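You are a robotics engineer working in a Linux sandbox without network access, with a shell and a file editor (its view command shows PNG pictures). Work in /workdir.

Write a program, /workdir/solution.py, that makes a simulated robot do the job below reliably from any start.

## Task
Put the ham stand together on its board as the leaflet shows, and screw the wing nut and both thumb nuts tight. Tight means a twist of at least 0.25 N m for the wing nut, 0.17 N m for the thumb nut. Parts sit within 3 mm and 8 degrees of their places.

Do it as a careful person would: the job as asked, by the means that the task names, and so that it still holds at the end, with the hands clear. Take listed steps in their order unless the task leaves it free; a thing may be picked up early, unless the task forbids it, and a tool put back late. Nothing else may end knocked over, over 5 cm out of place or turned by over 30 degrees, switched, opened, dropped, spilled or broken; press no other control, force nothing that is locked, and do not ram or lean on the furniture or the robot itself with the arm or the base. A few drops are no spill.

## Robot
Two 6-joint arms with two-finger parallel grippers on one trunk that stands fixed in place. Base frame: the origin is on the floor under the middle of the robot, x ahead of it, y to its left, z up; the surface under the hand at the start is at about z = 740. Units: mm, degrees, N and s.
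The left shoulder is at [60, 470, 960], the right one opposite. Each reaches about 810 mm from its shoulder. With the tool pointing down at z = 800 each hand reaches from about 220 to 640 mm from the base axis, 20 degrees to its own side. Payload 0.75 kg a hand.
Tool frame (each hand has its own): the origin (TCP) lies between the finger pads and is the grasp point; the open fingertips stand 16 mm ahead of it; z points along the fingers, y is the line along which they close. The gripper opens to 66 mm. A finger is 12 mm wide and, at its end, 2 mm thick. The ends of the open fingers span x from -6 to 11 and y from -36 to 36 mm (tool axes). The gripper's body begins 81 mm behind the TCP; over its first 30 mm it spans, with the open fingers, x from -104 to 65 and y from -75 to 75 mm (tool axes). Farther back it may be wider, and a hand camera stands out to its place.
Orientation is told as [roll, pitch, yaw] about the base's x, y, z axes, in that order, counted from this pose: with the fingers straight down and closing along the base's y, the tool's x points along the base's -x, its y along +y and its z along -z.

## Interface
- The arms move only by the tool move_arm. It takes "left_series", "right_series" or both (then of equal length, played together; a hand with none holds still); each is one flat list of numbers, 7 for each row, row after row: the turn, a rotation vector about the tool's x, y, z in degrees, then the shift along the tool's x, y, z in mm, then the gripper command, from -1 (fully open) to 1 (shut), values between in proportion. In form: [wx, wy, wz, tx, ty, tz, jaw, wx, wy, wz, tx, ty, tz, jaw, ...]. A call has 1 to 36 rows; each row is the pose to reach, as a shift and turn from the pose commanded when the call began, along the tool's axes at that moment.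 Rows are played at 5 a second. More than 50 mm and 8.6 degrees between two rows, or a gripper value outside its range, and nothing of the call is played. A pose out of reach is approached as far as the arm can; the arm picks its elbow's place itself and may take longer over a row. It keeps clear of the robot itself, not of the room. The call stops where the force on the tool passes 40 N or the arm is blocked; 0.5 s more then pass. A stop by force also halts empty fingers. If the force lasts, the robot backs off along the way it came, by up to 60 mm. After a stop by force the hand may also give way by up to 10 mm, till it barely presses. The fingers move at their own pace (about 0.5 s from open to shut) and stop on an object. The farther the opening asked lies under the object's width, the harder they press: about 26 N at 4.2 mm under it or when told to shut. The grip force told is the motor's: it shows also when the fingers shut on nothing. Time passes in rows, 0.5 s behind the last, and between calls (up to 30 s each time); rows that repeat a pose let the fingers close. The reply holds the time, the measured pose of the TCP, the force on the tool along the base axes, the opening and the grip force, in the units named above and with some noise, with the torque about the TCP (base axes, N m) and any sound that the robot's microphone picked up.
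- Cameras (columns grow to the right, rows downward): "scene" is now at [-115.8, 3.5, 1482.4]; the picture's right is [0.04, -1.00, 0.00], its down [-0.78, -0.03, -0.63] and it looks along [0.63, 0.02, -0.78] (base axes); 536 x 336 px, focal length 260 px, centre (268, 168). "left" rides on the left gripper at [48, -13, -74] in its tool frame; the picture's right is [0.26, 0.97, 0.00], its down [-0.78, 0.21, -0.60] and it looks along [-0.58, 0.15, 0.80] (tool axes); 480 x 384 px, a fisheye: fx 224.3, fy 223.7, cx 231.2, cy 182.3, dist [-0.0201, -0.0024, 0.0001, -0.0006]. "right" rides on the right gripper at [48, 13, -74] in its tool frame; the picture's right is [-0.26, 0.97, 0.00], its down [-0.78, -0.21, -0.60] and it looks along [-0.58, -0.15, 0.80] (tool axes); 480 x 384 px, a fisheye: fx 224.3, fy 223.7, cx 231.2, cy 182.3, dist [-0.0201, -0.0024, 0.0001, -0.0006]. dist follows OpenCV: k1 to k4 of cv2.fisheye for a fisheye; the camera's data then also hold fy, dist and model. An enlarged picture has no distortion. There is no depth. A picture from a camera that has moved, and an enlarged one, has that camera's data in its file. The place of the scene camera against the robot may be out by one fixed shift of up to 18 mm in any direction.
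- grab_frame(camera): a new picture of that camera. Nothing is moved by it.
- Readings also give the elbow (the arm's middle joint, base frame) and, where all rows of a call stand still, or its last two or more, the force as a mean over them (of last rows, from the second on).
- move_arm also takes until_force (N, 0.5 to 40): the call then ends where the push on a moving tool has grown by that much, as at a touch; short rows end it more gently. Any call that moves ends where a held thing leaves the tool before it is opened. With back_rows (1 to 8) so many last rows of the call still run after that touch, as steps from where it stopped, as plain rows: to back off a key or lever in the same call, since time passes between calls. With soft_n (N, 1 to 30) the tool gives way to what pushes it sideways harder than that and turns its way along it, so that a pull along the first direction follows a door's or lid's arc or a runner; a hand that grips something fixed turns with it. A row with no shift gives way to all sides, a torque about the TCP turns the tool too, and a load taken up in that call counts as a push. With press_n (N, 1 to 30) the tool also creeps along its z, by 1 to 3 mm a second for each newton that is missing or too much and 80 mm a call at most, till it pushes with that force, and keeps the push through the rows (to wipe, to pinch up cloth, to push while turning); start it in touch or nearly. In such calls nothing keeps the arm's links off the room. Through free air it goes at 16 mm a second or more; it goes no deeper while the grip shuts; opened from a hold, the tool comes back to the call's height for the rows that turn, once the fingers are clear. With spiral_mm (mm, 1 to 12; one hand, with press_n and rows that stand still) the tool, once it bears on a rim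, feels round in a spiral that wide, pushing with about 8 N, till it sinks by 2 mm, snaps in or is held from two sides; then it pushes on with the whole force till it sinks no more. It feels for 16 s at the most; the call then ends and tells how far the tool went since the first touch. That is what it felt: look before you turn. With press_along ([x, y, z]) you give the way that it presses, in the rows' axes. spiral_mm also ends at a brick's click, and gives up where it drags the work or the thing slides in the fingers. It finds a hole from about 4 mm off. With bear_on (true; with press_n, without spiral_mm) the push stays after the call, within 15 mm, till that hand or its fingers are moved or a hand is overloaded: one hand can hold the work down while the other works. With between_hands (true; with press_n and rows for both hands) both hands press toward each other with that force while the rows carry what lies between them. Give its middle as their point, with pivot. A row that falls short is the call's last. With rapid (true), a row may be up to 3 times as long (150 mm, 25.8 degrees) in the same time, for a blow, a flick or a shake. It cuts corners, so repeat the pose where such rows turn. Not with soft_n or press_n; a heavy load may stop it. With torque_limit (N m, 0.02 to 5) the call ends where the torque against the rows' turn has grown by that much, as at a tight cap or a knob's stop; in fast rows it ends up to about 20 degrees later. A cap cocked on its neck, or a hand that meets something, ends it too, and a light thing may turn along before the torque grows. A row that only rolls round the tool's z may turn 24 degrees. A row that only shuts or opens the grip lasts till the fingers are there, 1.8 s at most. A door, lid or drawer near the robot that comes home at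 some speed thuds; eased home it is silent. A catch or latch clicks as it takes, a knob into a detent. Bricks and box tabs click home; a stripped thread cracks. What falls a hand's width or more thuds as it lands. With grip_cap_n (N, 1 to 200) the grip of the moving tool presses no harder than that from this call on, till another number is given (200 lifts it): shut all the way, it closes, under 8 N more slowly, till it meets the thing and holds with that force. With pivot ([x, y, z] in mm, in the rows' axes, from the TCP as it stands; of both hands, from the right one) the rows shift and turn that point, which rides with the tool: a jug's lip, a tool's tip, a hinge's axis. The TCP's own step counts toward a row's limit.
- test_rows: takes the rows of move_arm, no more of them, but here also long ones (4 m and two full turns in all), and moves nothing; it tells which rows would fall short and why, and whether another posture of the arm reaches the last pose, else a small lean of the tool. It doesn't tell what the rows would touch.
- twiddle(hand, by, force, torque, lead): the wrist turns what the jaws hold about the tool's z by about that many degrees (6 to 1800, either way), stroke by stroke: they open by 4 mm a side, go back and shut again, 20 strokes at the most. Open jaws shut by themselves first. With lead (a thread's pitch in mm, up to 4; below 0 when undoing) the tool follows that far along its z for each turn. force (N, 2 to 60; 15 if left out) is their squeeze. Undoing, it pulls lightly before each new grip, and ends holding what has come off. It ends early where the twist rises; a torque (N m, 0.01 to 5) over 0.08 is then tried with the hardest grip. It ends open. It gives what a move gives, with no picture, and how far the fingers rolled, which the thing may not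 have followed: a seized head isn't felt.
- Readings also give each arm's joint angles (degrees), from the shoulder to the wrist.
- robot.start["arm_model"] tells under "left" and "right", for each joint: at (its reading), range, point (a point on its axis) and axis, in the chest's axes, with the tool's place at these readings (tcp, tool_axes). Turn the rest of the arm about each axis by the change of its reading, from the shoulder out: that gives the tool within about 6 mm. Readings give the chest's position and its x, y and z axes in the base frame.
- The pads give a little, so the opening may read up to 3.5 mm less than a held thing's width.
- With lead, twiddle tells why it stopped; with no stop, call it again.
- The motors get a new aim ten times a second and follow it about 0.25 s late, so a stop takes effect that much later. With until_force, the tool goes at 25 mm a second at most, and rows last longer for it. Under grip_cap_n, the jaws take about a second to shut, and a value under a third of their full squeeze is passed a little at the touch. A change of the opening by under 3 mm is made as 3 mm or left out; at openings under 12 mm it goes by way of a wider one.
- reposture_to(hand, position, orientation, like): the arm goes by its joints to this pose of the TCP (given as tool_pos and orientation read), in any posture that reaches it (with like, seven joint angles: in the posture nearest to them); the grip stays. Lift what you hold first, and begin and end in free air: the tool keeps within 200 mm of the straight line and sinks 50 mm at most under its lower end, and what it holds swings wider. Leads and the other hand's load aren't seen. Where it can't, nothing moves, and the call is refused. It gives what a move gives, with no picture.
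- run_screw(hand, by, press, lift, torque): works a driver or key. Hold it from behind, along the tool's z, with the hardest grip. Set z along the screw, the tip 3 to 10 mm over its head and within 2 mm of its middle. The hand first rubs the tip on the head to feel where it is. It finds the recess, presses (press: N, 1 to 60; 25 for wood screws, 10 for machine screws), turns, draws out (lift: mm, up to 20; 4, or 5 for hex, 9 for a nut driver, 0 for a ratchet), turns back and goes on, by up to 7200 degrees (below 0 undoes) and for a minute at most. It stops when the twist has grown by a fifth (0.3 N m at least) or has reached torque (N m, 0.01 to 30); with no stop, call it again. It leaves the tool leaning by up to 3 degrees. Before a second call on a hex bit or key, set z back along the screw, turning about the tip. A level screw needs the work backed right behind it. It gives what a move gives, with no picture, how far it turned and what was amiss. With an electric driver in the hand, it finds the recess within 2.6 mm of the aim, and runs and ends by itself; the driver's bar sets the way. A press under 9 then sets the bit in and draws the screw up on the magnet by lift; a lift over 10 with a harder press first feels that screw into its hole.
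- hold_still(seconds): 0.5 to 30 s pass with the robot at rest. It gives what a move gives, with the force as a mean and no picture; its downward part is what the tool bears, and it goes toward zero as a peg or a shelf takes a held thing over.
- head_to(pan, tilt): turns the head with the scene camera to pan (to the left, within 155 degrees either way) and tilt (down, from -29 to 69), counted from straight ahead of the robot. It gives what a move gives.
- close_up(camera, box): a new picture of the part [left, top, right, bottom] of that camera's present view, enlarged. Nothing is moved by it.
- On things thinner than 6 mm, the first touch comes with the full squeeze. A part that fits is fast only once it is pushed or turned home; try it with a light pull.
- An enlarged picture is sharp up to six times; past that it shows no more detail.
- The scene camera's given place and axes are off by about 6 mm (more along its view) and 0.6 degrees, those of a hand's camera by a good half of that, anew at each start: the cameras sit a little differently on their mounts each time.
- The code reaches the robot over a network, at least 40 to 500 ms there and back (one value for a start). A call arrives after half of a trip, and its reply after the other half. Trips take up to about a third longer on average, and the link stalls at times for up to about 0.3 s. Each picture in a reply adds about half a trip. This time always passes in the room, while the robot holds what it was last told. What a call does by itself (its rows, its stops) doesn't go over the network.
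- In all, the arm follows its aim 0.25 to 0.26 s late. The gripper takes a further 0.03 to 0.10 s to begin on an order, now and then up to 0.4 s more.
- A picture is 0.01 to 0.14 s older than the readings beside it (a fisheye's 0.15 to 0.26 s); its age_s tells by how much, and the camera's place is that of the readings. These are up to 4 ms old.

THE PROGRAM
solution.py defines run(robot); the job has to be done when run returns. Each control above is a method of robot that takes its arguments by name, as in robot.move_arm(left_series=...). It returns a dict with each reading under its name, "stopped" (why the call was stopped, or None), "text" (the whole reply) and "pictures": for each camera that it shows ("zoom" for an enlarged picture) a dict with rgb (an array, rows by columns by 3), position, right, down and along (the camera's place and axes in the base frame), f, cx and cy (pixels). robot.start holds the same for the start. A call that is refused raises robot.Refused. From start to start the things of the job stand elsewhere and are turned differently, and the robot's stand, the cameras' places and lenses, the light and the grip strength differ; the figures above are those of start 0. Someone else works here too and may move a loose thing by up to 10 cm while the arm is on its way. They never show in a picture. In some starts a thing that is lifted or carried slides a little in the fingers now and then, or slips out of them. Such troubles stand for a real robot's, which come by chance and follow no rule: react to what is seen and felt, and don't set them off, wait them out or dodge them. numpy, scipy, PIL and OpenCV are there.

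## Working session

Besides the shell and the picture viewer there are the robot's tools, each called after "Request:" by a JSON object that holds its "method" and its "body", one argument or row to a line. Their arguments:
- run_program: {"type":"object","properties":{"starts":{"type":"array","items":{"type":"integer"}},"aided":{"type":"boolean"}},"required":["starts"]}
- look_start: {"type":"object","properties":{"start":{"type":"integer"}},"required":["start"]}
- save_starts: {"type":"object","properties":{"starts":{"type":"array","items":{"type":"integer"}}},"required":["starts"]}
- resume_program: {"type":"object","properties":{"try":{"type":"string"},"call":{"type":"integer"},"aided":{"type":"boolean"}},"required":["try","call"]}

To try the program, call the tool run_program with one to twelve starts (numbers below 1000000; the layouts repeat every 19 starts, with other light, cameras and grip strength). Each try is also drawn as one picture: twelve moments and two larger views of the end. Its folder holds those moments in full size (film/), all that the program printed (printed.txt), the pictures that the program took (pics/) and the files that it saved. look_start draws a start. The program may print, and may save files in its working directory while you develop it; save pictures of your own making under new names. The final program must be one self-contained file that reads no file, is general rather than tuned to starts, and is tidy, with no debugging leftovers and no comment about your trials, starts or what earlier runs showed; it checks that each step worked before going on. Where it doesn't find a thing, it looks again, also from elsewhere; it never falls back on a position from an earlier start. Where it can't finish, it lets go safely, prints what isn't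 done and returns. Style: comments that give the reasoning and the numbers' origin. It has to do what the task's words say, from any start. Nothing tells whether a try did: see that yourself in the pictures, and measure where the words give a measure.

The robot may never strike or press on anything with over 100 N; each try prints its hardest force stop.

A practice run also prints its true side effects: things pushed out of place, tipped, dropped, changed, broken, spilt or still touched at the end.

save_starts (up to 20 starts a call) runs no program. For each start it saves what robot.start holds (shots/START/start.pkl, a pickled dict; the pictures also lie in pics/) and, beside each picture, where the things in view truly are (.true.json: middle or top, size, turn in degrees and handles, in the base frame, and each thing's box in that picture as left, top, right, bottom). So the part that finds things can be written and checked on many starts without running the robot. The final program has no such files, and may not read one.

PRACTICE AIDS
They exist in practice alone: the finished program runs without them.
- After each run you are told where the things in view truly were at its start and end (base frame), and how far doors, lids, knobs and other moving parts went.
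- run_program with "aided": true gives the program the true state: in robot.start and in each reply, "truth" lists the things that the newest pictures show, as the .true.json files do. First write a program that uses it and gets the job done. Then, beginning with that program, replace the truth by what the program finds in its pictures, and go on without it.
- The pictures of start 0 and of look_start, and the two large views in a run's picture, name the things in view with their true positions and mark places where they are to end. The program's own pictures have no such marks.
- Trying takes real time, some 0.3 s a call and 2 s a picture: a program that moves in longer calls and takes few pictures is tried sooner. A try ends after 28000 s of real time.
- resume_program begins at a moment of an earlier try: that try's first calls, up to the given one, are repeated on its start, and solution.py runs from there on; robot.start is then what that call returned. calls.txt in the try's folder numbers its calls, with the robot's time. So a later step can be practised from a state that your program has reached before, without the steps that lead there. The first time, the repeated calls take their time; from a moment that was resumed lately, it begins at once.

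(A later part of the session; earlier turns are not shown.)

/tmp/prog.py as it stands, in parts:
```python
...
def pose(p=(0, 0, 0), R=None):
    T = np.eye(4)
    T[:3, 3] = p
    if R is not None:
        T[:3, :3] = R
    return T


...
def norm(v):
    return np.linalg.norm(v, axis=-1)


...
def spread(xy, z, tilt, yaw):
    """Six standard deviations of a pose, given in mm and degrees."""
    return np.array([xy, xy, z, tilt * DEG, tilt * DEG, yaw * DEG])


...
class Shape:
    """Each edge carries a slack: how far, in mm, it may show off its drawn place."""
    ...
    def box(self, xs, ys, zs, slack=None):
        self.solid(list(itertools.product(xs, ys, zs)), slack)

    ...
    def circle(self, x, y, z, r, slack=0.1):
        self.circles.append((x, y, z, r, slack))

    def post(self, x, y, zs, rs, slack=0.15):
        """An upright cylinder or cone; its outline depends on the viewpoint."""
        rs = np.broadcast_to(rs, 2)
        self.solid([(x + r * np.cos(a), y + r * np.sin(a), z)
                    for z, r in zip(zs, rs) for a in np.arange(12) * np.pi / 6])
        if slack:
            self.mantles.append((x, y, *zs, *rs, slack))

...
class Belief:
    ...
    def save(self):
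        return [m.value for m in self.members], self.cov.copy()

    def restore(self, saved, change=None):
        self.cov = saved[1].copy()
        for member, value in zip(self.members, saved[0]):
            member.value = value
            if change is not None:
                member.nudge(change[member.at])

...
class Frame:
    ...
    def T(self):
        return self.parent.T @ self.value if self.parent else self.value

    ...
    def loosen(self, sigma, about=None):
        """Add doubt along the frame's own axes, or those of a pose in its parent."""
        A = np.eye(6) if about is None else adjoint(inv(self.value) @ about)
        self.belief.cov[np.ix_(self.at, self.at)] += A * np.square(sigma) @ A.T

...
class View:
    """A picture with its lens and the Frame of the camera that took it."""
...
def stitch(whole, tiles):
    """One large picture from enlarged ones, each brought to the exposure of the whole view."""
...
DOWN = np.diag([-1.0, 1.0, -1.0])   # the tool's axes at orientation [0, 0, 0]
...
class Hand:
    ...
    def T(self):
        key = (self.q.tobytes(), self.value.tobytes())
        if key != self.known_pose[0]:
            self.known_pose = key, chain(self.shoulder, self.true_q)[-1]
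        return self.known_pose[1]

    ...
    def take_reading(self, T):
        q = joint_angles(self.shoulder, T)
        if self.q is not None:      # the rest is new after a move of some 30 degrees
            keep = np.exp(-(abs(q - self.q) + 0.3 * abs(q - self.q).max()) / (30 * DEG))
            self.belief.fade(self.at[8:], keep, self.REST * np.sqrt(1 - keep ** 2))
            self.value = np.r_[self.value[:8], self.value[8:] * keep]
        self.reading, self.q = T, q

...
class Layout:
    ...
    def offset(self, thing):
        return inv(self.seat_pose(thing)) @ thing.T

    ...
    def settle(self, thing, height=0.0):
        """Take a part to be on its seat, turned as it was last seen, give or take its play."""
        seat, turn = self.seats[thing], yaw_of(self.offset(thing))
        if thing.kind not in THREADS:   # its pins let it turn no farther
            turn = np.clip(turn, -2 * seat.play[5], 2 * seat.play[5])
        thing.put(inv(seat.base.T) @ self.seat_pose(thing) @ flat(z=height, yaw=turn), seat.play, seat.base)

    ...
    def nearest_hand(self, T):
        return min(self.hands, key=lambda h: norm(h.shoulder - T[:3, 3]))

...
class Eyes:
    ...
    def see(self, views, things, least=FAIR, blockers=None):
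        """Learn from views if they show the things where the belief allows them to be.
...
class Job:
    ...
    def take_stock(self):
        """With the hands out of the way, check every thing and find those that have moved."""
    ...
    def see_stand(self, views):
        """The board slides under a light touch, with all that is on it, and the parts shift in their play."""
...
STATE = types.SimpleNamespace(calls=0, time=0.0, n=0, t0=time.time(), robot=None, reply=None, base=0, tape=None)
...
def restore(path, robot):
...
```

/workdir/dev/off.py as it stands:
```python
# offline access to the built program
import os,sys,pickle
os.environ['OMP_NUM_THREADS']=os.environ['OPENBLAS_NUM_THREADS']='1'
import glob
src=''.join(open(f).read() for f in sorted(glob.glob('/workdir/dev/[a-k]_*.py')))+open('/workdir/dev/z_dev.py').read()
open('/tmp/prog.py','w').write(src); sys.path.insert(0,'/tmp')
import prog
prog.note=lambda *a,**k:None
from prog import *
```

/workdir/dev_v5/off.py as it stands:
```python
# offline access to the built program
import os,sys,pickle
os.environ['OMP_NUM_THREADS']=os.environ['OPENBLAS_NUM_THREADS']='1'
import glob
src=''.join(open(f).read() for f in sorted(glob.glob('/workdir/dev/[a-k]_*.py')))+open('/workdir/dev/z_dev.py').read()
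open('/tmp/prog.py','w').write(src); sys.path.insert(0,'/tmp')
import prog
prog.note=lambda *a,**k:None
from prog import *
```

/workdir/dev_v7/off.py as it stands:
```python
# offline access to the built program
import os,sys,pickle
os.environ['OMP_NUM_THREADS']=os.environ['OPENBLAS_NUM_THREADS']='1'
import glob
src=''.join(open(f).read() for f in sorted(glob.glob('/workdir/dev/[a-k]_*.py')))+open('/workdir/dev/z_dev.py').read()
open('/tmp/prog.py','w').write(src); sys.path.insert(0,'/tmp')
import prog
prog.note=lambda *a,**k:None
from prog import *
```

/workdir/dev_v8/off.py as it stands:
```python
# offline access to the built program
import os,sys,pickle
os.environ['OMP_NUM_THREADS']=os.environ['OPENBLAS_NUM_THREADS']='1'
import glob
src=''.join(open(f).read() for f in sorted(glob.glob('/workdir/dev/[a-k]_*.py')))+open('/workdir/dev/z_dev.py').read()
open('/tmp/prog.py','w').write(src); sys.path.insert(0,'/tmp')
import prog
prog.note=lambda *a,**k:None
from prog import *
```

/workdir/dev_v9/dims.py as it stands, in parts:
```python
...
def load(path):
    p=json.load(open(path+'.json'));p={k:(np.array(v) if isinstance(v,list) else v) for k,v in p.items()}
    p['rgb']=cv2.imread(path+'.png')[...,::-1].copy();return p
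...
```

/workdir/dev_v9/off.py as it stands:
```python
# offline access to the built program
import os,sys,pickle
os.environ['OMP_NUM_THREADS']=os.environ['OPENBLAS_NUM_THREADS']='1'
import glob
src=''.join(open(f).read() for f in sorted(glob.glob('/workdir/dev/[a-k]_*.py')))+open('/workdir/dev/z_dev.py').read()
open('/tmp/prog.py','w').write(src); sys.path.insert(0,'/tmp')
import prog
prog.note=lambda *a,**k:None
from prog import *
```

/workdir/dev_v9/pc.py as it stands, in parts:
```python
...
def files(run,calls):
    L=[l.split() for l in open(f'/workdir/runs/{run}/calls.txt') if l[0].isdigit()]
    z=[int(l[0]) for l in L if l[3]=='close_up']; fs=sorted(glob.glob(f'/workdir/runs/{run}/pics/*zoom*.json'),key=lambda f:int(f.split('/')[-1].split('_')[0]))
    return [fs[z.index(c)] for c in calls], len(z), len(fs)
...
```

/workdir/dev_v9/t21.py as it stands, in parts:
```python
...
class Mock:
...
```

View /tmp/m.jpg

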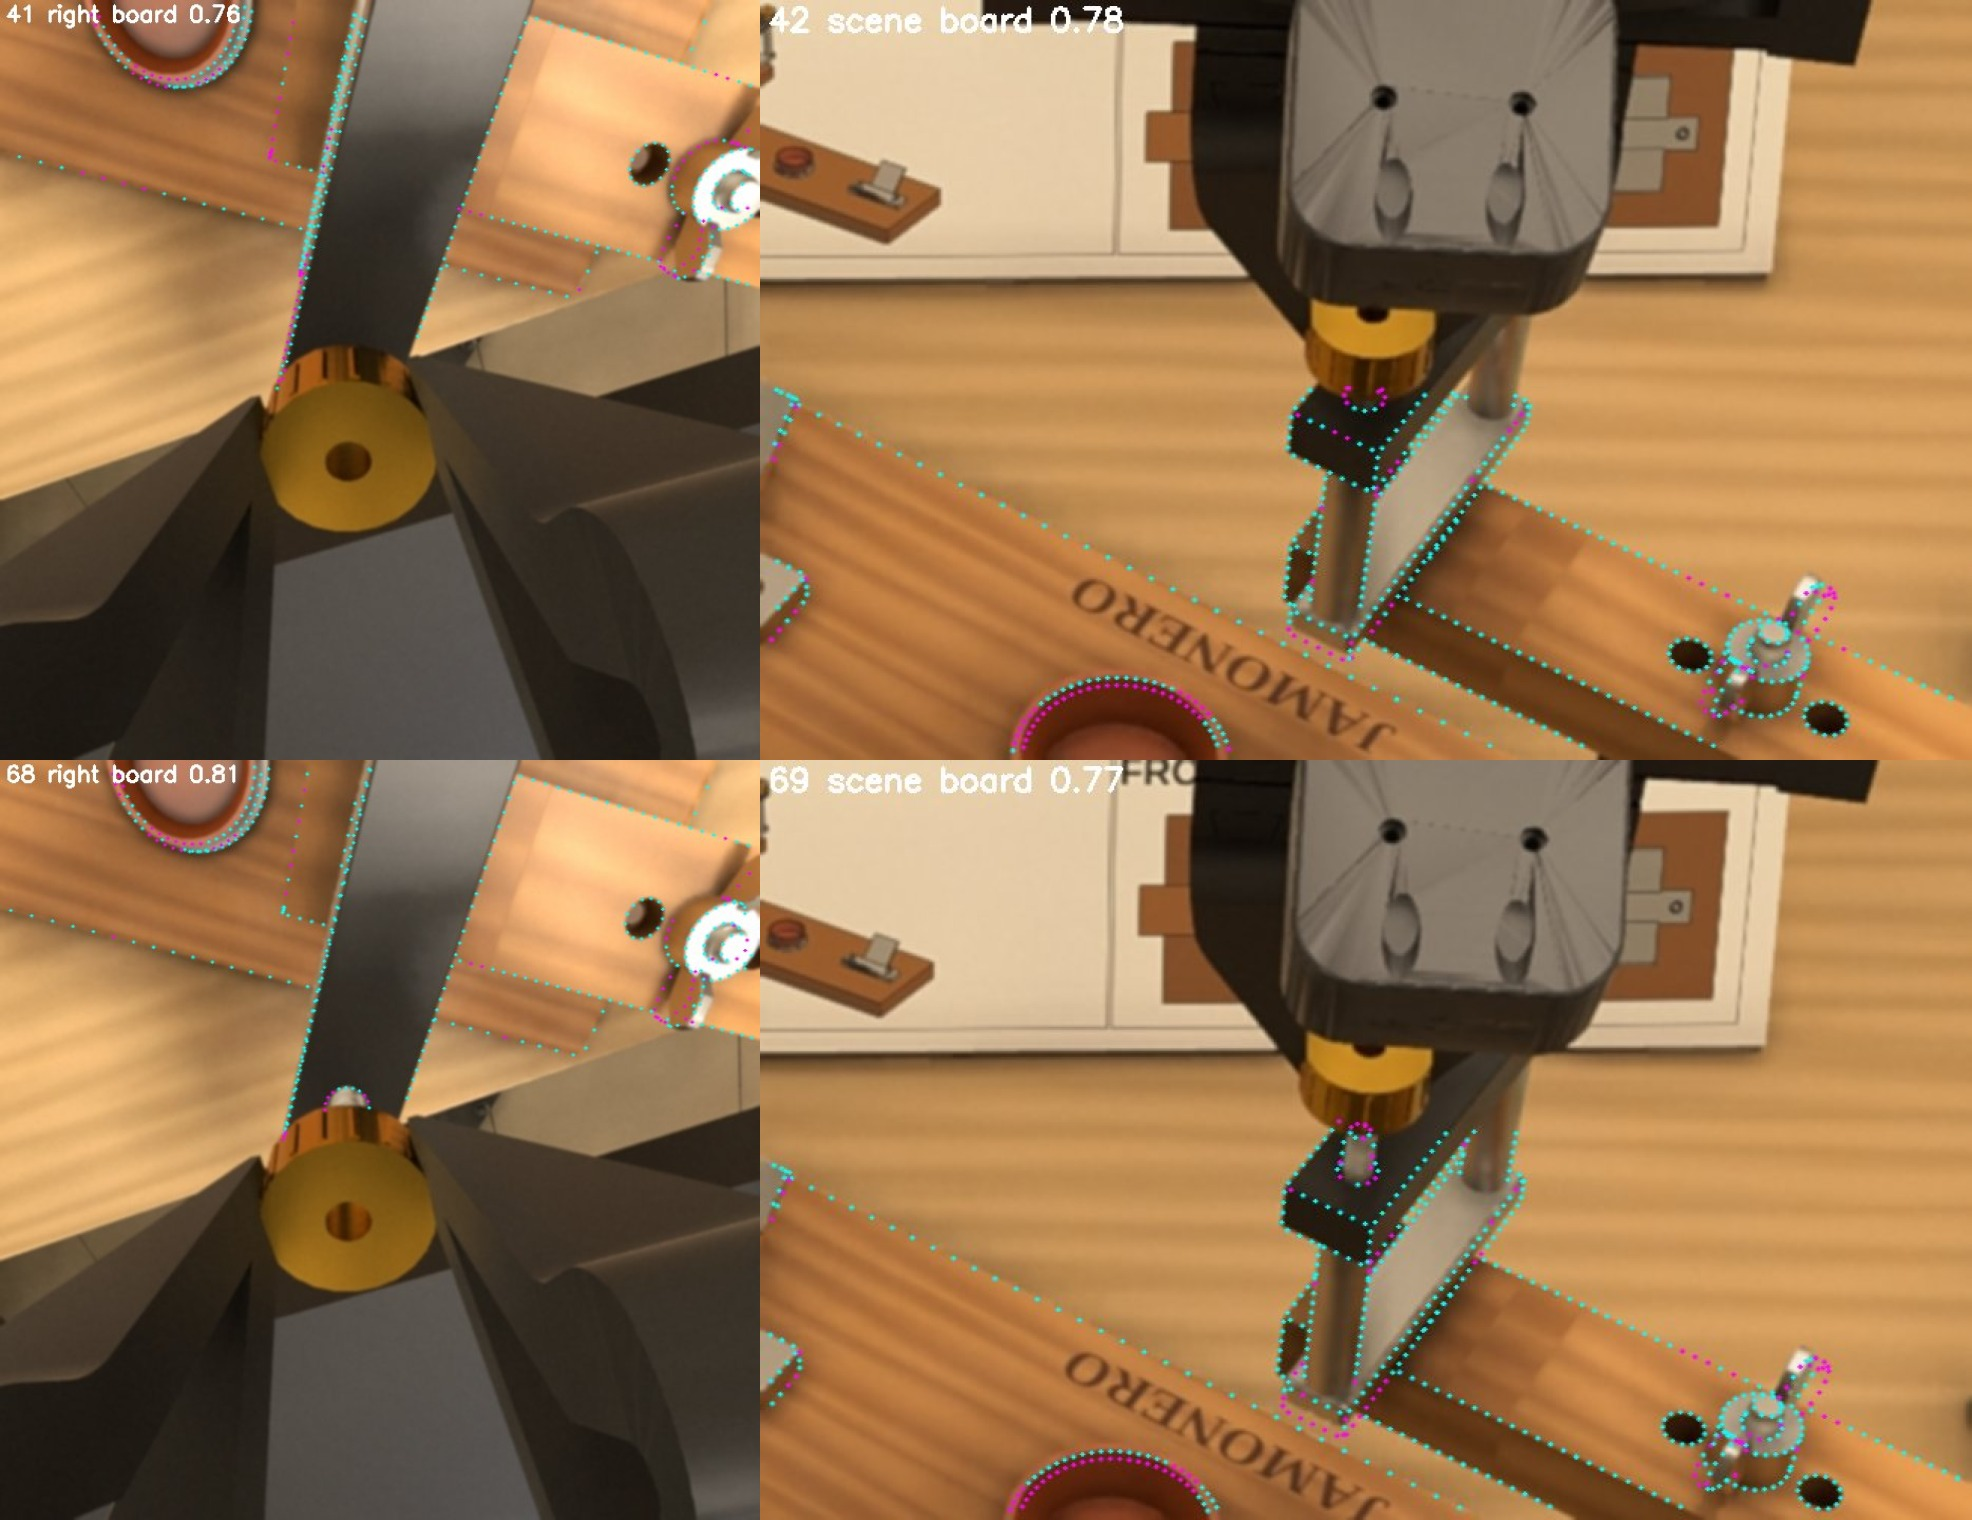

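```bash
cd /workdir/dev; cat > t38.py <<'EOF'
# height of a tight thumb nut as seen by the hand alone, for several model radii
from off import *
import json, pc, time
from PIL import Image
np.set_printoptions(precision=2,suppress=True,linewidth=200)
prog.record=lambda *a,**k:None
def pic(f):
    d=json.load(open(f)); d['rgb']=np.array(Image.open(f[:-5]+'.png').convert('RGB')); return d
def shape(r,rb,hole=3.2):
    s = Shape(); s.post(0, 0, (0, 12), rb, slack=0.3)
    for z, rr, slack in ((12, r, 0.2), (12, hole, 0.1), (0, rb, 0.4), (0, hole, 0.1)): s.circle(0, 0, z, rr, slack)
    return s
RS=[(12.3,12.3),(12.45,12.45),(12.6,12.6),(12.3,12.6),(12.0,12.0)]
rows=[]
for run in sorted(glob.glob('/workdir/runs/04[13]_start*')):
    for k,name in enumerate(('s9','s10')):
        if not os.path.exists(f'{run}/ck_{name}.pkl'): continue
        job=restore(f'{run}/ck_{name}.pkl',None); c=STATE.calls; nut=job.stand[-1]; h=job.layout.nearest_hand(nut.T)
        L=[l.split() for l in open(f'{run}/calls.txt') if l[0].isdigit()]
        c=max(int(l[0]) for l in L if l[3]=='close_up' and int(l[0])<=c)
        v=View(pic(pc.files(run.split('/')[-1],[c])[0][0]),h.camera)
        job.layout.settle(nut); job.see_stand([v]); job.layout.settle(nut); nut.loosen(spread(.5,3,.3,0)); b=job.belief.save(); out=[]
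        for r in RS:
            nut.kind.shape.__dict__.update(shape(*r).__dict__); job.belief.restore(b)
            s=job.eyes.see([v],[nut]); out.append([*job.layout.offset(nut)[:3,3],s])
        nut.kind.shape.__dict__.update(shape(12.3,12.3).__dict__)
        out=np.array(out); rows.append(out); print(run[-12:],name,h.side,'z',out[:,2],'xy',np.hypot(out[:,0],out[:,1]),'s',out[:,3],flush=True)
rows=np.array(rows); print(RS); print('z',np.median(rows[:,:,2],0),'xy',np.median(np.hypot(rows[:,:,0],rows[:,:,1]),0),'s',rows[:,:,3].mean(0))
EOF
python3 t38.py; cat d_table.py
```

```text
041_start127 s9 left z [ 1.77  0.71 -0.33  1.34  3.89] xy [0.68 0.28 0.12 0.46 1.48] s [0.94 0.95 0.93 0.94 0.94]
041_start127 s10 left z [ 1.65  0.57 -0.52  1.34  3.89] xy [0.62 0.23 0.16 0.45 1.41] s [0.94 0.94 0.93 0.92 0.93]
041_start128 s9 right z [ 1.53  0.58 -0.36  1.16  3.45] xy [0.63 0.27 0.09 0.43 1.35] s [0.93 0.94 0.93 0.94 0.92]
041_start128 s10 right z [ 1.91  0.95 -0.03  1.68  3.83] xy [0.76 0.39 0.   0.63 1.52] s [0.95 0.95 0.95 0.95 0.94]
041_start129 s9 left z [ 1.64  0.7  -0.21  1.33  3.57] xy [0.71 0.32 0.1  0.52 1.52] s [0.93 0.94 0.93 0.93 0.9 ]
041_start129 s10 left z [ 1.29  0.33 -0.67  0.93  3.2 ] xy [0.61 0.2  0.24 0.39 1.41] s [0.95 0.95 0.94 0.95 0.94]
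041_start130 s9 left z [ 1.62  0.71 -0.32  1.19  3.68] xy [0.57 0.24 0.16 0.34 1.36] s [0.97 0.96 0.96 0.95 0.97]
041_start130 s10 left z [ 1.72  0.73 -0.28  1.5   3.7 ] xy [0.75 0.35 0.07 0.61 1.54] s [0.96 0.96 0.95 0.96 0.94]
041_start132 s9 left z [ 1.48  0.51 -0.45  1.16  3.43] xy [0.57 0.21 0.16 0.39 1.3 ] s [0.96 0.96 0.96 0.96 0.95]
041_start132 s10 left z [ 1.78  0.77 -0.19  1.46  3.76] xy [0.71 0.34 0.   0.54 1.4 ] s [0.93 0.93 0.94 0.94 0.91]
041_start137 s9 left z [ 1.53  0.56 -0.41  1.19  3.53] xy [0.65 0.26 0.15 0.45 1.46] s [0.96 0.97 0.96 0.97 0.95]
041_start137 s10 left z [ 1.58  0.6  -0.38  1.36  3.59] xy [0.7  0.32 0.07 0.57 1.48] s [0.92 0.93 0.94 0.96 0.91]
043_start147 s9 right z [ 1.45  0.44 -0.49  1.02  3.34] xy [0.63 0.22 0.15 0.4  1.39] s [0.95 0.96 0.96 0.95 0.91]
043_start147 s10 right z [ 1.9   0.91 -0.08  1.59  3.96] xy [0.79 0.39 0.03 0.61 1.63] s [0.93 0.94 0.94 0.93 0.92]
043_start150 s9 left z [ 1.6   0.58 -0.49  1.25  3.61] xy [0.61 0.25 0.18 0.43 1.36] s [0.94 0.94 0.95 0.96 0.94]
043_start150 s10 left z [ 1.43  0.42 -0.57  1.14  3.41] xy [0.56 0.17 0.21 0.39 1.28] s [0.98 0.98 0.98 0.98 0.95]
043_start166 s9 right z [ 1.12  0.26 -0.61  0.81  2.91] xy [0.55 0.17 0.19 0.36 1.32] s [0.93 0.93 0.92 0.94 0.92]
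043_start166 s10 right z [1.92 1.   0.03 1.6  3.81] xy [0.87 0.47 0.05 0.67 1.7 ] s [0.91 0.92 0.93 0.93 0.9 ]
043_start185 s9 right z [ 1.32  0.4  -0.46  0.99  3.31] xy [0.55 0.18 0.15 0.36 1.36] s [0.94 0.96 0.96 0.94 0.93]
043_start185 s10 right z [1.93 0.98 0.02 1.54 3.83] xy [0.81 0.43 0.05 0.59 1.56] s [0.89 0.91 0.91 0.93 0.87]
[(12.3, 12.3), (12.45, 12.45), (12.6, 12.6), (12.3, 12.6), (12.0, 12.0)]
z [ 1.61  0.59 -0.37  1.29  3.6 ] xy [0.64 0.27 0.13 0.45 1.41] s [0.94 0.95 0.94 0.95 0.93]


# ---------------------------------------------------------------------------
# The things on the table, and finding them
# ---------------------------------------------------------------------------
TABLE_AREA = (190, 700), (-660, 700)    # x and y: what the two hands can reach of it


class Thing(Frame):
    def __init__(self, belief, kind):
        super().__init__(belief, flat(), np.zeros(6))
        self.kind, self.shape, self.name = kind, kind.shape, kind.name
        self.found = False
        self.origin = None      # where it lay before a hand last fetched it

    @property
    def middle(self):
        return carry(self.T, UP * min(self.kind.height, 60) / 2)

    def jostle(self, xy, z, tilt, yaw):
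        """Add doubt, as in spread(), along level axes under its centre, however it lies."""
        half = UP * self.kind.height / 2
        about = pose(carry(self.value, half) - half * self.value[2, 2])
        self.loosen(spread(xy, z, tilt, yaw * bool(self.kind.period or is_fallen(self.T))), about)


class Body:
    """Something that only hides or is in the way."""

    def __init__(self, T, shape, veil=0.0):
        self.T, self.shape, self.veil = T, shape, veil


def stitch(whole, tiles):
    """One large picture from enlarged ones, each brought to the exposure of the whole view."""
    def mapping(p, f, cx, cy):
        k = f / p["f"]
        return np.array([[k, 0, cx - 0.5 - k * (p["cx"] - 0.5)], [0, k, cy - 0.5 - k * (p["cy"] - 0.5)]])

    f = min(p["f"] for p in tiles)
    first = np.min([-np.array([p["cx"], p["cy"]]) * f / p["f"] for p in tiles], axis=0)
    last = np.max([(p["rgb"].shape[1::-1] - np.array([p["cx"], p["cy"]])) * f / p["f"] for p in tiles], axis=0)
    size = (last - first).astype(int)
    rgb = np.zeros((size[1], size[0], 3), np.float32)
    for p in tiles:
        same = cv2.warpAffine(whole["rgb"], mapping(whole, p["f"], p["cx"], p["cy"]), p["rgb"].shape[1::-1],
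                              borderMode=cv2.BORDER_REPLICATE)
        matched = (p["rgb"] * same.mean((0, 1)) / p["rgb"].mean((0, 1))).astype(np.float32)
        cv2.warpAffine(matched, mapping(p, f, *-first), tuple(size), rgb, cv2.INTER_LINEAR, cv2.BORDER_TRANSPARENT)
    return dict(tiles[0], rgb=rgb, f=f, cx=-first[0], cy=-first[1])


def table_grid(step):
    (x0, x1), (y0, y1) = TABLE_AREA
    x, y = np.mgrid[x0:x1:step, y0:y1:step]
    return np.dstack([x, y, np.full(x.shape, TABLE_Z)])


class Table:
    def __init__(self, belief):
        self.belief = belief
        self.board, *self.trays = (Thing(belief, kind) for kind in (BOARD, TRAY, TRAY))
        self.upright, self.arm, self.dish, self.cradle, self.yoke, self.bar, self.wing_nut, *self.nuts = (
            Thing(belief, kind)
            for kind in (UPRIGHT, ARM, DISH, CRADLE, YOKE, BAR, WING_NUT, THUMB_NUT, THUMB_NUT))
        # Large things first: what they cover and hide is then known for the small ones.
        self.things = [m for m in belief.members if isinstance(m, Thing)]
        self.bare, self.edge = None, TABLE_AREA[0][0]
        self.clutter, self.holder = [], []      # the yoke's holder counts once the yoke has left it

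    @property
    def known(self):
        return [t for t in self.things if t.found]

    def ground(self, points):
        """The height of what there is to stand on at these places."""
        z = np.full(len(points), TABLE_Z)
        for thing, half, top in [(t, (116, 96), TRAY_FLOOR) for t in self.trays] + [(self.board, (220, 75), BOARD_TOP)]:
            if thing.found:
                z[(abs(carry(inv(thing.T), points)[:, :2]) < half).all(1)] = TABLE_Z + top
        return z

    def tints(self, view):
        """Brightness, redness and yellowness of each pixel against the table's, as
        logarithms. Light and colour cast cancel out of them."""
        points = table_grid(12).reshape(-1, 3)
        uv = view.project(points[self.ground(points) == TABLE_Z])
        samples = view.colour(uv[view.contains(uv)]) + 5
        wood = samples[samples[:, 0] / samples[:, 2] > 1.4]     # the trays and the floor are greyer
        wood = wood if len(wood) > 20 else samples
        ratio = np.log((view.rgb + 5) / np.median(wood[wood[:, 0] >= np.median(wood[:, 0]) * 0.7], axis=0))
        return np.dstack([ratio.mean(2), ratio[..., 0] - ratio[..., 1], ratio[..., 1] - ratio[..., 2]])

    @staticmethod
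    def covered(view, things):
        """The pixels that these things cover."""
        mask = np.zeros(view.size[::-1], np.uint8)
        for thing in things:
            for corners in thing.shape.corners:
                uv = view.project(carry(thing.T, corners))
                cv2.fillConvexPoly(mask, cv2.convexHull(np.clip(uv, -2000, 4000).round().astype(np.int32)), 1)
        return mask > 0

    def beside_rim(self, points, within):
        near = np.zeros(len(points), bool)
        for tray in self.trays:
            if tray.found:
                near |= abs((abs(carry(inv(tray.T), points)[:, :2]) - (117, 97)).max(1)) < within
        return near

    def candidates(self, view, thing, likeness, step, falls):
        """Up to 40 poses at which both the colour and the outline of the thing show:
        upright anywhere, or, if falls are given, toppled in those ways near its last place."""
        kind, eye = thing.kind, view.camera.T[:3, 3]
        places = table_grid(step).reshape(-1, 3)
        places[:, 2] = self.ground(places)
        uv = view.project(places + UP * kind.probes[:, 2].mean())
        keep = view.contains(uv)
        if kind in (TRAY, BOARD):
            keep &= places[:, 2] == TABLE_Z
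        if kind.is_small:       # it is all edges: plain places can be left out
            keep &= sample(cv2.blur(view.response(0).max(0), (15, 15)), uv) > 0.12
        for other in self.known + (self.clutter if kind.is_small else []):
            keep &= other.shape.distance(carry(inv(other.T), places + 7 * UP)) > 0
        places = places[keep]
        if falls:
            near = places[norm((places - thing.T[:3, 3])[:, :2]) < 170]
            stances = [(flat(yaw=yaw) @ T, near) for T in falls
                       for yaw in np.arange(0, 2 * np.pi, 1.3 * step / norm(carry(T, kind.corners)[:, :2]).max())]
        else:
            stances = [(flat(z=HOLDER_FLOOR * (kind is YOKE), yaw=yaw), places)
                       for yaw in np.arange(0, kind.period + 1e-6, step / kind.radius)]
        if kind.is_small and not falls:     # it may also lean on a tray's rim
            leaning = places[self.beside_rim(places, kind.radius + 3)]
            stances += [(flat(yaw=yaw) @ kind.resting((0, 25, 0)), leaning) for yaw in np.arange(24) * 15 * DEG]
        results = []
        for turn, places in stances:
            colour = sample(likeness, view.project(places[:, None] + carry(turn, kind.probes))).mean(1)
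            likely = np.flatnonzero(colour > 0.25)
            bands = places[likely, 1] // 250    # within a band the same edges face the camera
            for band in np.unique(bands):
                some = likely[bands == band]
                own_eye = carry(inv(turn), eye - places[some].mean(0))
                points, tangents, _ = kind.shape.edges(own_eye, kind.radius / 8)
                shown = ~kind.shape.hides(own_eye, points, -0.25)
                points, tangents = carry(turn, points[shown]), tangents[shown] @ turn[:3, :3].T
                typical = places[some].mean(0) + points
                along = view.project(typical + tangents) - view.project(typical)
                reach = int(np.clip(0.6 * step * np.median(norm(along)), 1, 10))
                outline = view.score(view.project(places[some, None] + points), along[:, ::-1] * (1, -1), reach)
                merit = outline.mean(1) * (1 + colour[some])
                results += [(merit[k], shifted(turn, places[some[k]])) for k in np.argsort(-merit)[:12]]
        chosen, ends = [], kind.radius * np.array([(1, 0, 0), (0, 0, 1)])
        for _, T in sorted(results, key=lambda r: -r[0]):
            if len(chosen) < 40 and all(norm(carry(T, ends) - carry(U, ends)).max() > 2.5 * step for U in chosen):
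                chosen.append(T)
        return chosen

    def suppose(self, view, thing, T, step):
        """Let the thing be where the view shows the pose T, give or take a step."""
        thing.put(T, np.zeros(6))
        if is_fallen(T):
            z, tilt = thing.kind.radius / 10, 7
        elif any(norm(body.T[:3, 3] - T[:3, 3]) < 40 for body in self.holder):     # it may stand on top of that
            z, tilt = 12, 1
        elif thing.kind.radius < 50 and self.beside_rim(T[None, :3, 3], thing.kind.radius + 3)[0]:
            z, tilt = 0.6, 4
        else:
            z, tilt = 0.4, 0.2
        thing.jostle(40, z, tilt, step / thing.kind.radius / DEG)
        across = np.linalg.svd([T[:3, 3] - view.camera.T[:3, 3]])[2][1:]
        twist = thing.jacobian() - view.camera.jacobian()
        self.belief.measure(across @ motion_of(T[:3, 3]) @ twist, np.zeros(2), [0.7 * step] * 2)

    def matches(self, view, thing, tints, blockers, falls):
        """Search the whole view for a thing. Sets the belief to each pose in turn at which
        it seems to show, and yields. The likeliest come first."""
        kind, others = thing.kind, self.known + list(blockers)
        likeness = np.exp(-0.5 * (((tints - kind.tint) / kind.tint_spread) ** 2).sum(2)).astype(np.float32)
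        if view.camera.parent:      # to a hand's camera, straight above it, a flat top may mirror the lamp
            likeness[view.rgb.max(2) > 240] = 0.6
        standing = [t for t in others if t not in self.trays and t is not self.board]
        likeness[self.covered(view, standing)] = 0.25
        step = np.clip(kind.radius / 10, 2.5, 12.0)
        before, fits, offered = self.belief.save(), [], []
        candidates = self.candidates(view, thing, likeness, step, falls)
        for k, T in enumerate(candidates, 1):
            self.suppose(view, thing, T, step)
            support = fit_edges(self.belief, [view], [thing], others + [thing])
            colour = sample(likeness, view.project(carry(thing.T, kind.probes))).mean()
            quality = support * min(1.0, 0.6 + 0.8 * colour) * min(1.0, 0.6 + 0.6 * exposure(view, thing, others))
            fits.append((quality, self.belief.save()))
            fits.sort(key=lambda fit: fit[0])
            # A faint thing may rank behind many strong edges, so a poor fit waits till all are tried.
            least = 0.48 if k == len(candidates) else 0.65 if k >= (14 if falls else 6) else np.inf
            while fits and fits[-1][0] > least:
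                note("find", thing.name, round(fits[-1][0], 2), k, level=2)  # DEV
                self.belief.restore(fits.pop()[1])
                if all(max(gap(thing.T, other)) > 5 for other in offered):
                    offered.append(thing.T)
                    yield
            self.belief.restore(before)

    def map_ground(self, view, tints):
        """Where the table is bare, where its near edge is, and what else stands on it."""
        grid = table_grid(5)
        uv = view.project(grid)
        light, red, yellow = np.moveaxis(sample(cv2.blur(tints, (3, 3)), uv), -1, 0)
        wood = (light > -0.55) & (abs(red) < 0.08) & (abs(yellow) < 0.12) & view.contains(uv)
        self.bare = cv2.distanceTransform(np.pad(wood, 1).astype(np.uint8), cv2.DIST_L2, 5)[1:-1, 1:-1] * 5
        middle = abs(grid[0, :, 1]) < 150
        self.edge = grid[int(np.median((wood & (light > -0.3))[:, middle].argmax(0))), 0, 0] + 2
        # Pale things behind the work rise from where they meet the table: behind the board
        # the leaflet (265 high), beside it the wash basket (80 high).
        pale = (yellow < -0.13) & (light > -0.9) & ~sample(self.covered(view, self.known), uv)
        pale = cv2.morphologyEx(pale.astype(np.uint8), cv2.MORPH_OPEN, np.ones((5, 5), np.uint8)) > 0
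        pale &= np.cumsum(wood, axis=0) > 8     # with table before it, unlike the floor beside
        wall = Shape()
        for first in range(0, grid.shape[1], 8):
            foot = grid[:, first:first + 8][pale[:, first:first + 8]]
            if len(foot):
                x, y = foot[:, 0].min(), foot[foot[:, 0] < foot[:, 0].min() + 150, 1]
                height = 270 if abs(y.mean() - self.board.T[1, 3]) < 290 else 82
                wall.box((x - 8, x + 150), (y.min() - 10, y.max() + 10), (TABLE_Z, TABLE_Z + height))
        self.clutter = [Body(np.eye(4), wall)] if wall.solids else []

    def free_places(self, room):
        """Places on the bare table or a tray's floor with so much level room about them."""
        places = table_grid(5)[::3, ::3].reshape(-1, 3)
        places[:, 2] = self.ground(places)
        on_table = (places[:, 2] == TABLE_Z) & (self.bare[::3, ::3].ravel() > room)
        on_tray = (places[:, 2] == TABLE_Z + TRAY_FLOOR) & ~self.beside_rim(places, room + 3)
        return places[on_table | on_tray]

    def is_level(self, points):
        """Whether the ground under all these points is of one height, off the rims and the edge."""
        off_edges = not self.beside_rim(points, 8).any() and points[:, 0].min() > self.edge + 10
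        return off_edges and np.ptp(self.ground(points)) == 0


def sample(image, uv):
    u, v = np.moveaxis(np.clip(np.round(uv), 0, np.array(image.shape[1::-1]) - 1).astype(int), -1, 0)
    return image[v, u]
```

```bash
cd /workdir/dev; grep -n "def ring_of" -A4 *.py | grep -v "^t"; grep -n "12\.3\|THUMB_NUT" [a-i]_*.py; grep -n "troubles" f_plan.py; grep -n "\.response(\|responses" [a-i]_*.py; ls -d ../runs/031*; sed -n 1,12p b_shapes.py
cat > t39.py <<'EOF'
# replay the survey of tapes: found poses, time and peak memory
from t21 import *
import resource
prog.record=lambda *a:None
path=sys.argv[1]
f=open(path,'rb'); start=pickle.load(f); calls=[pickle.load(f) for _ in range(30)]
for n,kw,r in calls:
    for p in r['pictures'].values(): p['rgb']=cv2.imdecode(p['rgb'],1)
m=Mock(start,calls); job=Job(m); job.park=lambda h:None
r0=resource.getrusage(0).ru_maxrss//1024; t0=time.time(); job.take_stock()
print(path.split('/')[-2],r0,resource.getrusage(0).ru_maxrss//1024,'MB',round(time.time()-t0),'s',' '.join(f"{t.name[:3]}{int(t.found)}:{t.T[0,3]:.1f},{t.T[1,3]:.1f}" for t in job.table.things))
EOF
for t in ../runs/043_start1{47,50,66,85}/tape.pkl ../runs/031*/tape.pkl; do python3 t39.py $t; done > /tmp/old.txt 2>&1; cat /tmp/old.txt
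```

```text
b_shapes.py:138:def ring_of(r, z):
b_shapes.py-139-    return [(r * np.cos(a), r * np.sin(a), z) for a in np.arange(6) * np.pi / 3]
b_shapes.py-140-
b_shapes.py-141-
b_shapes.py-142-METAL = (0.45, 0.09, 0.1)   # bare metal mirrors its surroundings, so its tint varies more
b_shapes.py:104:    s.post(0, 0, (0, 12), 12.3, slack=0.3)
b_shapes.py:105:    for z, r, slack in ((12, 12.3, 0.2), (12, 3.2, 0.1), (0, 12.3, 0.4), (0, 3.2, 0.1)):
b_shapes.py:154:THUMB_NUT = Kind("thumb nut", thumb_nut_shape(), 0, ring_of(7.5, 12), (-0.88, 0.15, 0.92), (0.55, 0.12, 0.3))
d_table.py:65:            for kind in (UPRIGHT, ARM, DISH, CRADLE, YOKE, BAR, WING_NUT, THUMB_NUT, THUMB_NUT))
f_plan.py:205:    THUMB_NUT: grips([(0, 0, 7)], ALL_ROUND, 24, SLIGHT, 4.5, 12, pad_x=NUT_X)
f_plan.py:235:    THUMB_NUT: [fallen(THUMB_NUT, (90, 0, 0), [(0, 7, 6)], ACROSS, 12, SLIGHT[:3], 5, left=45)],
g_layout.py:15:THREADS = {WING_NUT: Thread(1.25, 7.5, 0.38, 52, 0.0), THUMB_NUT: Thread(1.0, 5.2, 0.26, 44, 3.0)}
266:        self.to_seat, self.troubles = False, 0
c_vision.py:119:        self.responses = {}
c_vision.py:147:        if 0 not in self.responses:
c_vision.py:152:            self.responses[0] = np.array([
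c_vision.py:155:        if reach not in self.responses:
c_vision.py:157:            self.responses[reach] = np.array([
c_vision.py:158:                cv2.blur(cv2.dilate(r, disc), (reach | 1,) * 2) for r in self.responses[0]])
c_vision.py:159:        return self.responses[reach]
c_vision.py:165:        return self.response(reach)[bins, v, u]
d_table.py:122:            keep &= sample(cv2.blur(view.response(0).max(0), (15, 15)), uv) > 0.12
../runs/031_start43
../runs/031_start47
../runs/031_start48
../runs/031_start51
../runs/031_start59


# The parts, in mm, as measured in enlarged pictures. Each has its origin in the
# middle of its underside, z up. All holes are 1 to 1.3 mm wider in radius than
# their pins, except those of the nuts; the pins' tips are tapered by 1 to 1.5 mm.
BOARD_TOP, ROD_TOP = 30.0, 208.0
ROD_X, SOCKET_X, RING_X, GAP_X, PINS_X = -165.0, -80.0, -10.0, 62.0, 150.0
TRAY_FLOOR = 6.0
HOLDER_FLOOR = 2.0      # the yoke stands in a holder, so high over its tray's floor


def board_shape():
Traceback (most recent call last):
  File "/workdir/dev/t39.py", line 10, in <module>
    r0=resource.getrusage(0).ru_maxrss//1024; t0=time.time(); job.take_stock()
                                                              ~~~~~~~~~~~~~~^^
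  File "/tmp/prog.py", line 2005, in take_stock
    self.eyes.find(self.eyes, view, thing, tints)
    ~~~~~~~~~~~~~~^^^^^^^^^^^^^^^^^^^^^^^^^^^^^^^
  File "/tmp/prog.py", line 1896, in find
    closer = self.zoom(source, self.outline(thing), 12)
  File "/tmp/prog.py", line 1839, in zoom
    return [View(self.enlarge(source, low, low + size), source.camera)]
                 ~~~~~~~~~~~~^^^^^^^^^^^^^^^^^^^^^^^^^
  File "/tmp/prog.py", line 1814, in enlarge
    picture = self.robot.close_up(camera=source.side, box=[int(x) for x in box])["pictures"]["zoom"]
              ~~~~~~~~~~~~~~~~~~~^^^^^^^^^^^^^^^^^^^^^^^^^^^^^^^^^^^^^^^^^^^^^^^
  File "/workdir/dev/t21.py", line 18, in call
    while s.calls[s.k][0]!=name: s.k+=1
          ~~~~~~~^^^^^
IndexError: list index out of range
043_start150 115 400 MB 25 s boa1:478.6,-74.6 tra1:420.4,-437.4 tra1:388.8,299.9 upr1:449.8,349.7 arm1:341.9,310.7 dis1:432.8,220.8 cra1:425.7,-451.9 yok1:448.7,-364.6 cla1:279.9,-389.6 win1:441.3,290.8 thu1:450.1,-539.5 thu1:554.4,-386.6
043_start166 115 401 MB 24 s boa1:435.8,-59.7 tra1:399.1,-425.0 tra1:423.0,310.5 upr1:456.9,393.5 arm1:375.7,319.6 dis1:470.4,233.6 cra1:555.5,-457.7 yok1:428.6,-353.1 cla1:334.6,-376.2 win1:476.2,303.8 thu0:0.0,0.0 thu0:0.0,0.0
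043_start185 115 403 MB 21 s boa1:430.0,-45.4 tra1:399.9,-411.6 tra1:411.1,324.6 upr1:442.5,408.1 arm1:363.0,332.7 dis1:459.2,248.4 cra1:556.9,-441.2 yok1:428.0,-339.0 cla1:334.6,-363.7 win1:463.8,318.8 thu1:392.3,-473.3 thu1:339.9,-504.0
Traceback (most recent call last):
  File "/workdir/dev/t39.py", line 10, in <module>
    r0=resource.getrusage(0).ru_maxrss//1024; t0=time.time(); job.take_stock()
                                                              ~~~~~~~~~~~~~~^^
  File "/tmp/prog.py", line 2005, in take_stock
    self.eyes.find(self.eyes, view, thing, tints)
    ~~~~~~~~~~~~~~^^^^^^^^^^^^^^^^^^^^^^^^^^^^^^^
  File "/tmp/prog.py", line 1896, in find
    closer = self.zoom(source, self.outline(thing), 12)
  File "/tmp/prog.py", line 1839, in zoom
    return [View(self.enlarge(source, low, low + size), source.camera)]
                 ~~~~~~~~~~~~^^^^^^^^^^^^^^^^^^^^^^^^^
  File "/tmp/prog.py", line 1814, in enlarge
    picture = self.robot.close_up(camera=source.side, box=[int(x) for x in box])["pictures"]["zoom"]
              ~~~~~~~~~~~~~~~~~~~^^^^^^^^^^^^^^^^^^^^^^^^^^^^^^^^^^^^^^^^^^^^^^^
  File "/workdir/dev/t21.py", line 18, in call
    while s.calls[s.k][0]!=name: s.k+=1
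          ~~~~~~~^^^^^
IndexError: list index out of range
Traceback (most recent call last):
  File "/workdir/dev/t39.py", line 10, in <module>
    r0=resource.getrusage(0).ru_maxrss//1024; t0=time.time(); job.take_stock()
                                                              ~~~~~~~~~~~~~~^^
  File "/tmp/prog.py", line 2005, in take_stock
    self.eyes.find(self.eyes, view, thing, tints)
    ~~~~~~~~~~~~~~^^^^^^^^^^^^^^^^^^^^^^^^^^^^^^^
  File "/tmp/prog.py", line 1896, in find
    closer = self.zoom(source, self.outline(thing), 12)
  File "/tmp/prog.py", line 1839, in zoom
    return [View(self.enlarge(source, low, low + size), source.camera)]
                 ~~~~~~~~~~~~^^^^^^^^^^^^^^^^^^^^^^^^^
  File "/tmp/prog.py", line 1814, in enlarge
    picture = self.robot.close_up(camera=source.side, box=[int(x) for x in box])["pictures"]["zoom"]
              ~~~~~~~~~~~~~~~~~~~^^^^^^^^^^^^^^^^^^^^^^^^^^^^^^^^^^^^^^^^^^^^^^^
  File "/workdir/dev/t21.py", line 18, in call
    while s.calls[s.k][0]!=name: s.k+=1
          ~~~~~~~^^^^^
IndexError: list index out of range
Traceback (most recent call last):
  File "/workdir/dev/t39.py", line 10, in <module>
    r0=resource.getrusage(0).ru_maxrss//1024; t0=time.time(); job.take_stock()
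                                                              ~~~~~~~~~~~~~~^^
  File "/tmp/prog.py", line 2005, in take_stock
    self.eyes.find(self.eyes, view, thing, tints)
    ~~~~~~~~~~~~~~^^^^^^^^^^^^^^^^^^^^^^^^^^^^^^^
  File "/tmp/prog.py", line 1896, in find
    closer = self.zoom(source, self.outline(thing), 12)
  File "/tmp/prog.py", line 1839, in zoom
    return [View(self.enlarge(source, low, low + size), source.camera)]
                 ~~~~~~~~~~~~^^^^^^^^^^^^^^^^^^^^^^^^^
  File "/tmp/prog.py", line 1814, in enlarge
    picture = self.robot.close_up(camera=source.side, box=[int(x) for x in box])["pictures"]["zoom"]
              ~~~~~~~~~~~~~~~~~~~^^^^^^^^^^^^^^^^^^^^^^^^^^^^^^^^^^^^^^^^^^^^^^^
  File "/workdir/dev/t21.py", line 18, in call
    while s.calls[s.k][0]!=name: s.k+=1
          ~~~~~~~^^^^^
IndexError: list index out of range
Traceback (most recent call last):
  File "/workdir/dev/t39.py", line 10, in <module>
    r0=resource.getrusage(0).ru_maxrss//1024; t0=time.time(); job.take_stock()
                                                              ~~~~~~~~~~~~~~^^
  File "/tmp/prog.py", line 2005, in take_stock
    self.eyes.find(self.eyes, view, thing, tints)
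    ~~~~~~~~~~~~~~^^^^^^^^^^^^^^^^^^^^^^^^^^^^^^^
  File "/tmp/prog.py", line 1896, in find
    closer = self.zoom(source, self.outline(thing), 12)
  File "/tmp/prog.py", line 1839, in zoom
    return [View(self.enlarge(source, low, low + size), source.camera)]
                 ~~~~~~~~~~~~^^^^^^^^^^^^^^^^^^^^^^^^^
  File "/tmp/prog.py", line 1814, in enlarge
    picture = self.robot.close_up(camera=source.side, box=[int(x) for x in box])["pictures"]["zoom"]
              ~~~~~~~~~~~~~~~~~~~^^^^^^^^^^^^^^^^^^^^^^^^^^^^^^^^^^^^^^^^^^^^^^^
  File "/workdir/dev/t21.py", line 18, in call
    while s.calls[s.k][0]!=name: s.k+=1
          ~~~~~~~^^^^^
IndexError: list index out of range
Traceback (most recent call last):
  File "/workdir/dev/t39.py", line 10, in <module>
    r0=resource.getrusage(0).ru_maxrss//1024; t0=time.time(); job.take_stock()
                                                              ~~~~~~~~~~~~~~^^
  File "/tmp/prog.py", line 2005, in take_stock
    self.eyes.find(self.eyes, view, thing, tints)
    ~~~~~~~~~~~~~~^^^^^^^^^^^^^^^^^^^^^^^^^^^^^^^
  File "/tmp/prog.py", line 1896, in find
    closer = self.zoom(source, self.outline(thing), 12)
  File "/tmp/prog.py", line 1839, in zoom
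    return [View(self.enlarge(source, low, low + size), source.camera)]
                 ~~~~~~~~~~~~^^^^^^^^^^^^^^^^^^^^^^^^^
  File "/tmp/prog.py", line 1814, in enlarge
    picture = self.robot.close_up(camera=source.side, box=[int(x) for x in box])["pictures"]["zoom"]
              ~~~~~~~~~~~~~~~~~~~^^^^^^^^^^^^^^^^^^^^^^^^^^^^^^^^^^^^^^^^^^^^^^^
  File "/workdir/dev/t21.py", line 18, in call
    while s.calls[s.k][0]!=name: s.k+=1
          ~~~~~~~^^^^^
IndexError: list index out of range
```

```bash
cd /workdir/dev; cat > t39.py <<'EOF'
# the survey on the saved mosaics of all layouts: found poses, time and peak memory
from off import *
import resource,time,json
prog.record=lambda *a:None
def one(n):
    pics,truth,*_=pickle.load(open(glob.glob(f'/workdir/runs/01[01]_start{n+19}/log.pkl')[0],'rb'))
    start=pickle.load(open(f'/workdir/shots/{n}/start.pkl','rb')); whole=pics[0]; big=stitch(whole,pics[1:])
    class R:
        def head_to(s,**k): pass
        def grab_frame(s,**k): return {'pictures':{'scene':whole}}
        def close_up(s,camera,box):
            k=536/(box[2]-box[0]); f=whole['f']*k; cx,cy=(whole['cx']-box[0])*k,(whole['cy']-box[1])*k; m=f/big['f']
            M=np.array([[m,0,cx-.5-m*(big['cx']-.5)],[0,m,cy-.5-m*(big['cy']-.5)]])
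            rgb=cv2.warpAffine(big['rgb'],M,(536,int((box[3]-box[1])*k)),flags=cv2.INTER_CUBIC,borderMode=cv2.BORDER_REPLICATE)
            return {'pictures':{'zoom':dict(whole,rgb=rgb.clip(0,255).astype(np.uint8),f=f,cx=cx,cy=cy)}}
    r=R(); r.start=start; job=Job(r); job.park=lambda h:h.take_reading(pose((250,560*h.sign,1100),DOWN))
    job.eyes.survey=lambda:View(big,job.eyes.camera)
    truth=truth+[t for f in glob.glob(f'/workdir/shots/{n}/**/*.true.json',recursive=True) for t in json.load(open(f))['things']]
    t0=time.time(); job.take_stock(); out=[]
    for th in job.table.things:
        c=[t for t in truth if t['name'].endswith(th.name)]
        if not c: continue
        e=min((th.T[:2,3]-t['centre'][:2] for t in c),key=norm); off=e if th is job.table.board else off
        out.append(f"{th.name[:3]}:{norm(e-off):.0f}" if th.found else f"{th.name[:3]}:LOST")
    print(n,resource.getrusage(0).ru_maxrss//1024,'MB',round(time.time()-t0),'s',*out,flush=True)
for n in sys.argv[1:]: one(int(n))
EOF
(python3 t39.py 0 2 4 6 8 10 12 14 16 18 > /tmp/a.txt 2>&1 & sleep 2; python3 t39.py 1 3 5 7 9 11 13 15 17 > /tmp/b.txt 2>&1; wait); cat /tmp/a.txt /tmp/b.txt | sort -n | tee /tmp/old.txt | cut -c1-200
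```

```text
0 434 MB 23 s boa:0 tra:2 tra:3 upr:4 arm:4 dis:3 cra:1 yok:1 cla:0 win:4 thu:1 thu:1
1 463 MB 21 s boa:0 tra:2 tra:5 upr:3 arm:2 dis:2 cra:3 yok:4 cla:4 win:2 thu:4 thu:5
2 469 MB 23 s boa:0 tra:3 tra:2 upr:5 arm:4 dis:3 cra:3 yok:1 cla:2 win:0 thu:2 thu:1
3 492 MB 23 s boa:0 tra:6 tra:745 upr:8 arm:7 dis:6 cra:6 yok:4 cla:5 win:7 thu:5 thu:6
4 518 MB 22 s boa:0 tra:5 tra:7 upr:6 arm:5 dis:3 cra:6 yok:6 cla:6 win:4 thu:8 thu:8
5 500 MB 23 s boa:0 tra:2 tra:2 upr:2 arm:2 dis:2 cra:1 yok:1 cla:1 win:2 thu:1 thu:1
6 572 MB 23 s boa:0 tra:5 tra:3 upr:5 arm:5 dis:4 cra:4 yok:2 cla:2 win:5 thu:3 thu:4
7 552 MB 27 s boa:0 tra:4 tra:3 upr:6 arm:4 dis:3 cra:3 yok:1 cla:2 win:4 thu:3 thu:2
8 572 MB 24 s boa:0 tra:1 tra:3 upr:3 arm:1 dis:2 cra:1 yok:2 cla:2 win:2 thu:1 thu:2
9 552 MB 24 s boa:0 tra:2 tra:4 upr:2 arm:2 dis:1 cra:3 yok:3 cla:4 win:2 thu:4 thu:3
10 575 MB 23 s boa:0 tra:4 tra:3 upr:6 arm:5 dis:4 cra:3 yok:1 cla:1 win:5 thu:2 thu:2
11 623 MB 23 s boa:0 tra:4 tra:5 upr:5 arm:4 dis:4 cra:3 yok:1 cla:2 win:5 thu:3 thu:2
12 575 MB 21 s boa:0 tra:7 tra:6 upr:9 arm:8 dis:7 cra:6 yok:3 cla:5 win:3 thu:5 thu:7
13 623 MB 24 s boa:0 tra:1 tra:3 upr:1 arm:0 dis:0 cra:1 yok:2 cla:3 win:0 thu:3 thu:2
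14 575 MB 24 s boa:0 tra:6 tra:8 upr:7 arm:7 dis:5 cra:8 yok:8 cla:8 win:6 thu:9 thu:54
15 623 MB 28 s boa:0 tra:1 tra:1 upr:3 arm:1 dis:2 cra:1 yok:1 cla:2 win:2 thu:1 thu:1
16 575 MB 25 s boa:0 tra:1 tra:3 upr:2 arm:1 dis:1 cra:3 yok:4 cla:4 win:1 thu:4 thu:4
17 623 MB 22 s boa:0 tra:7 tra:6 upr:9 arm:8 dis:7 cra:7 yok:4 cla:6 win:8 thu:8 thu:6
18 582 MB 22 s boa:0 tra:2 tra:4 upr:2 arm:1 dis:1 cra:3 yok:4 cla:4 win:1 thu:4 thu:4
```

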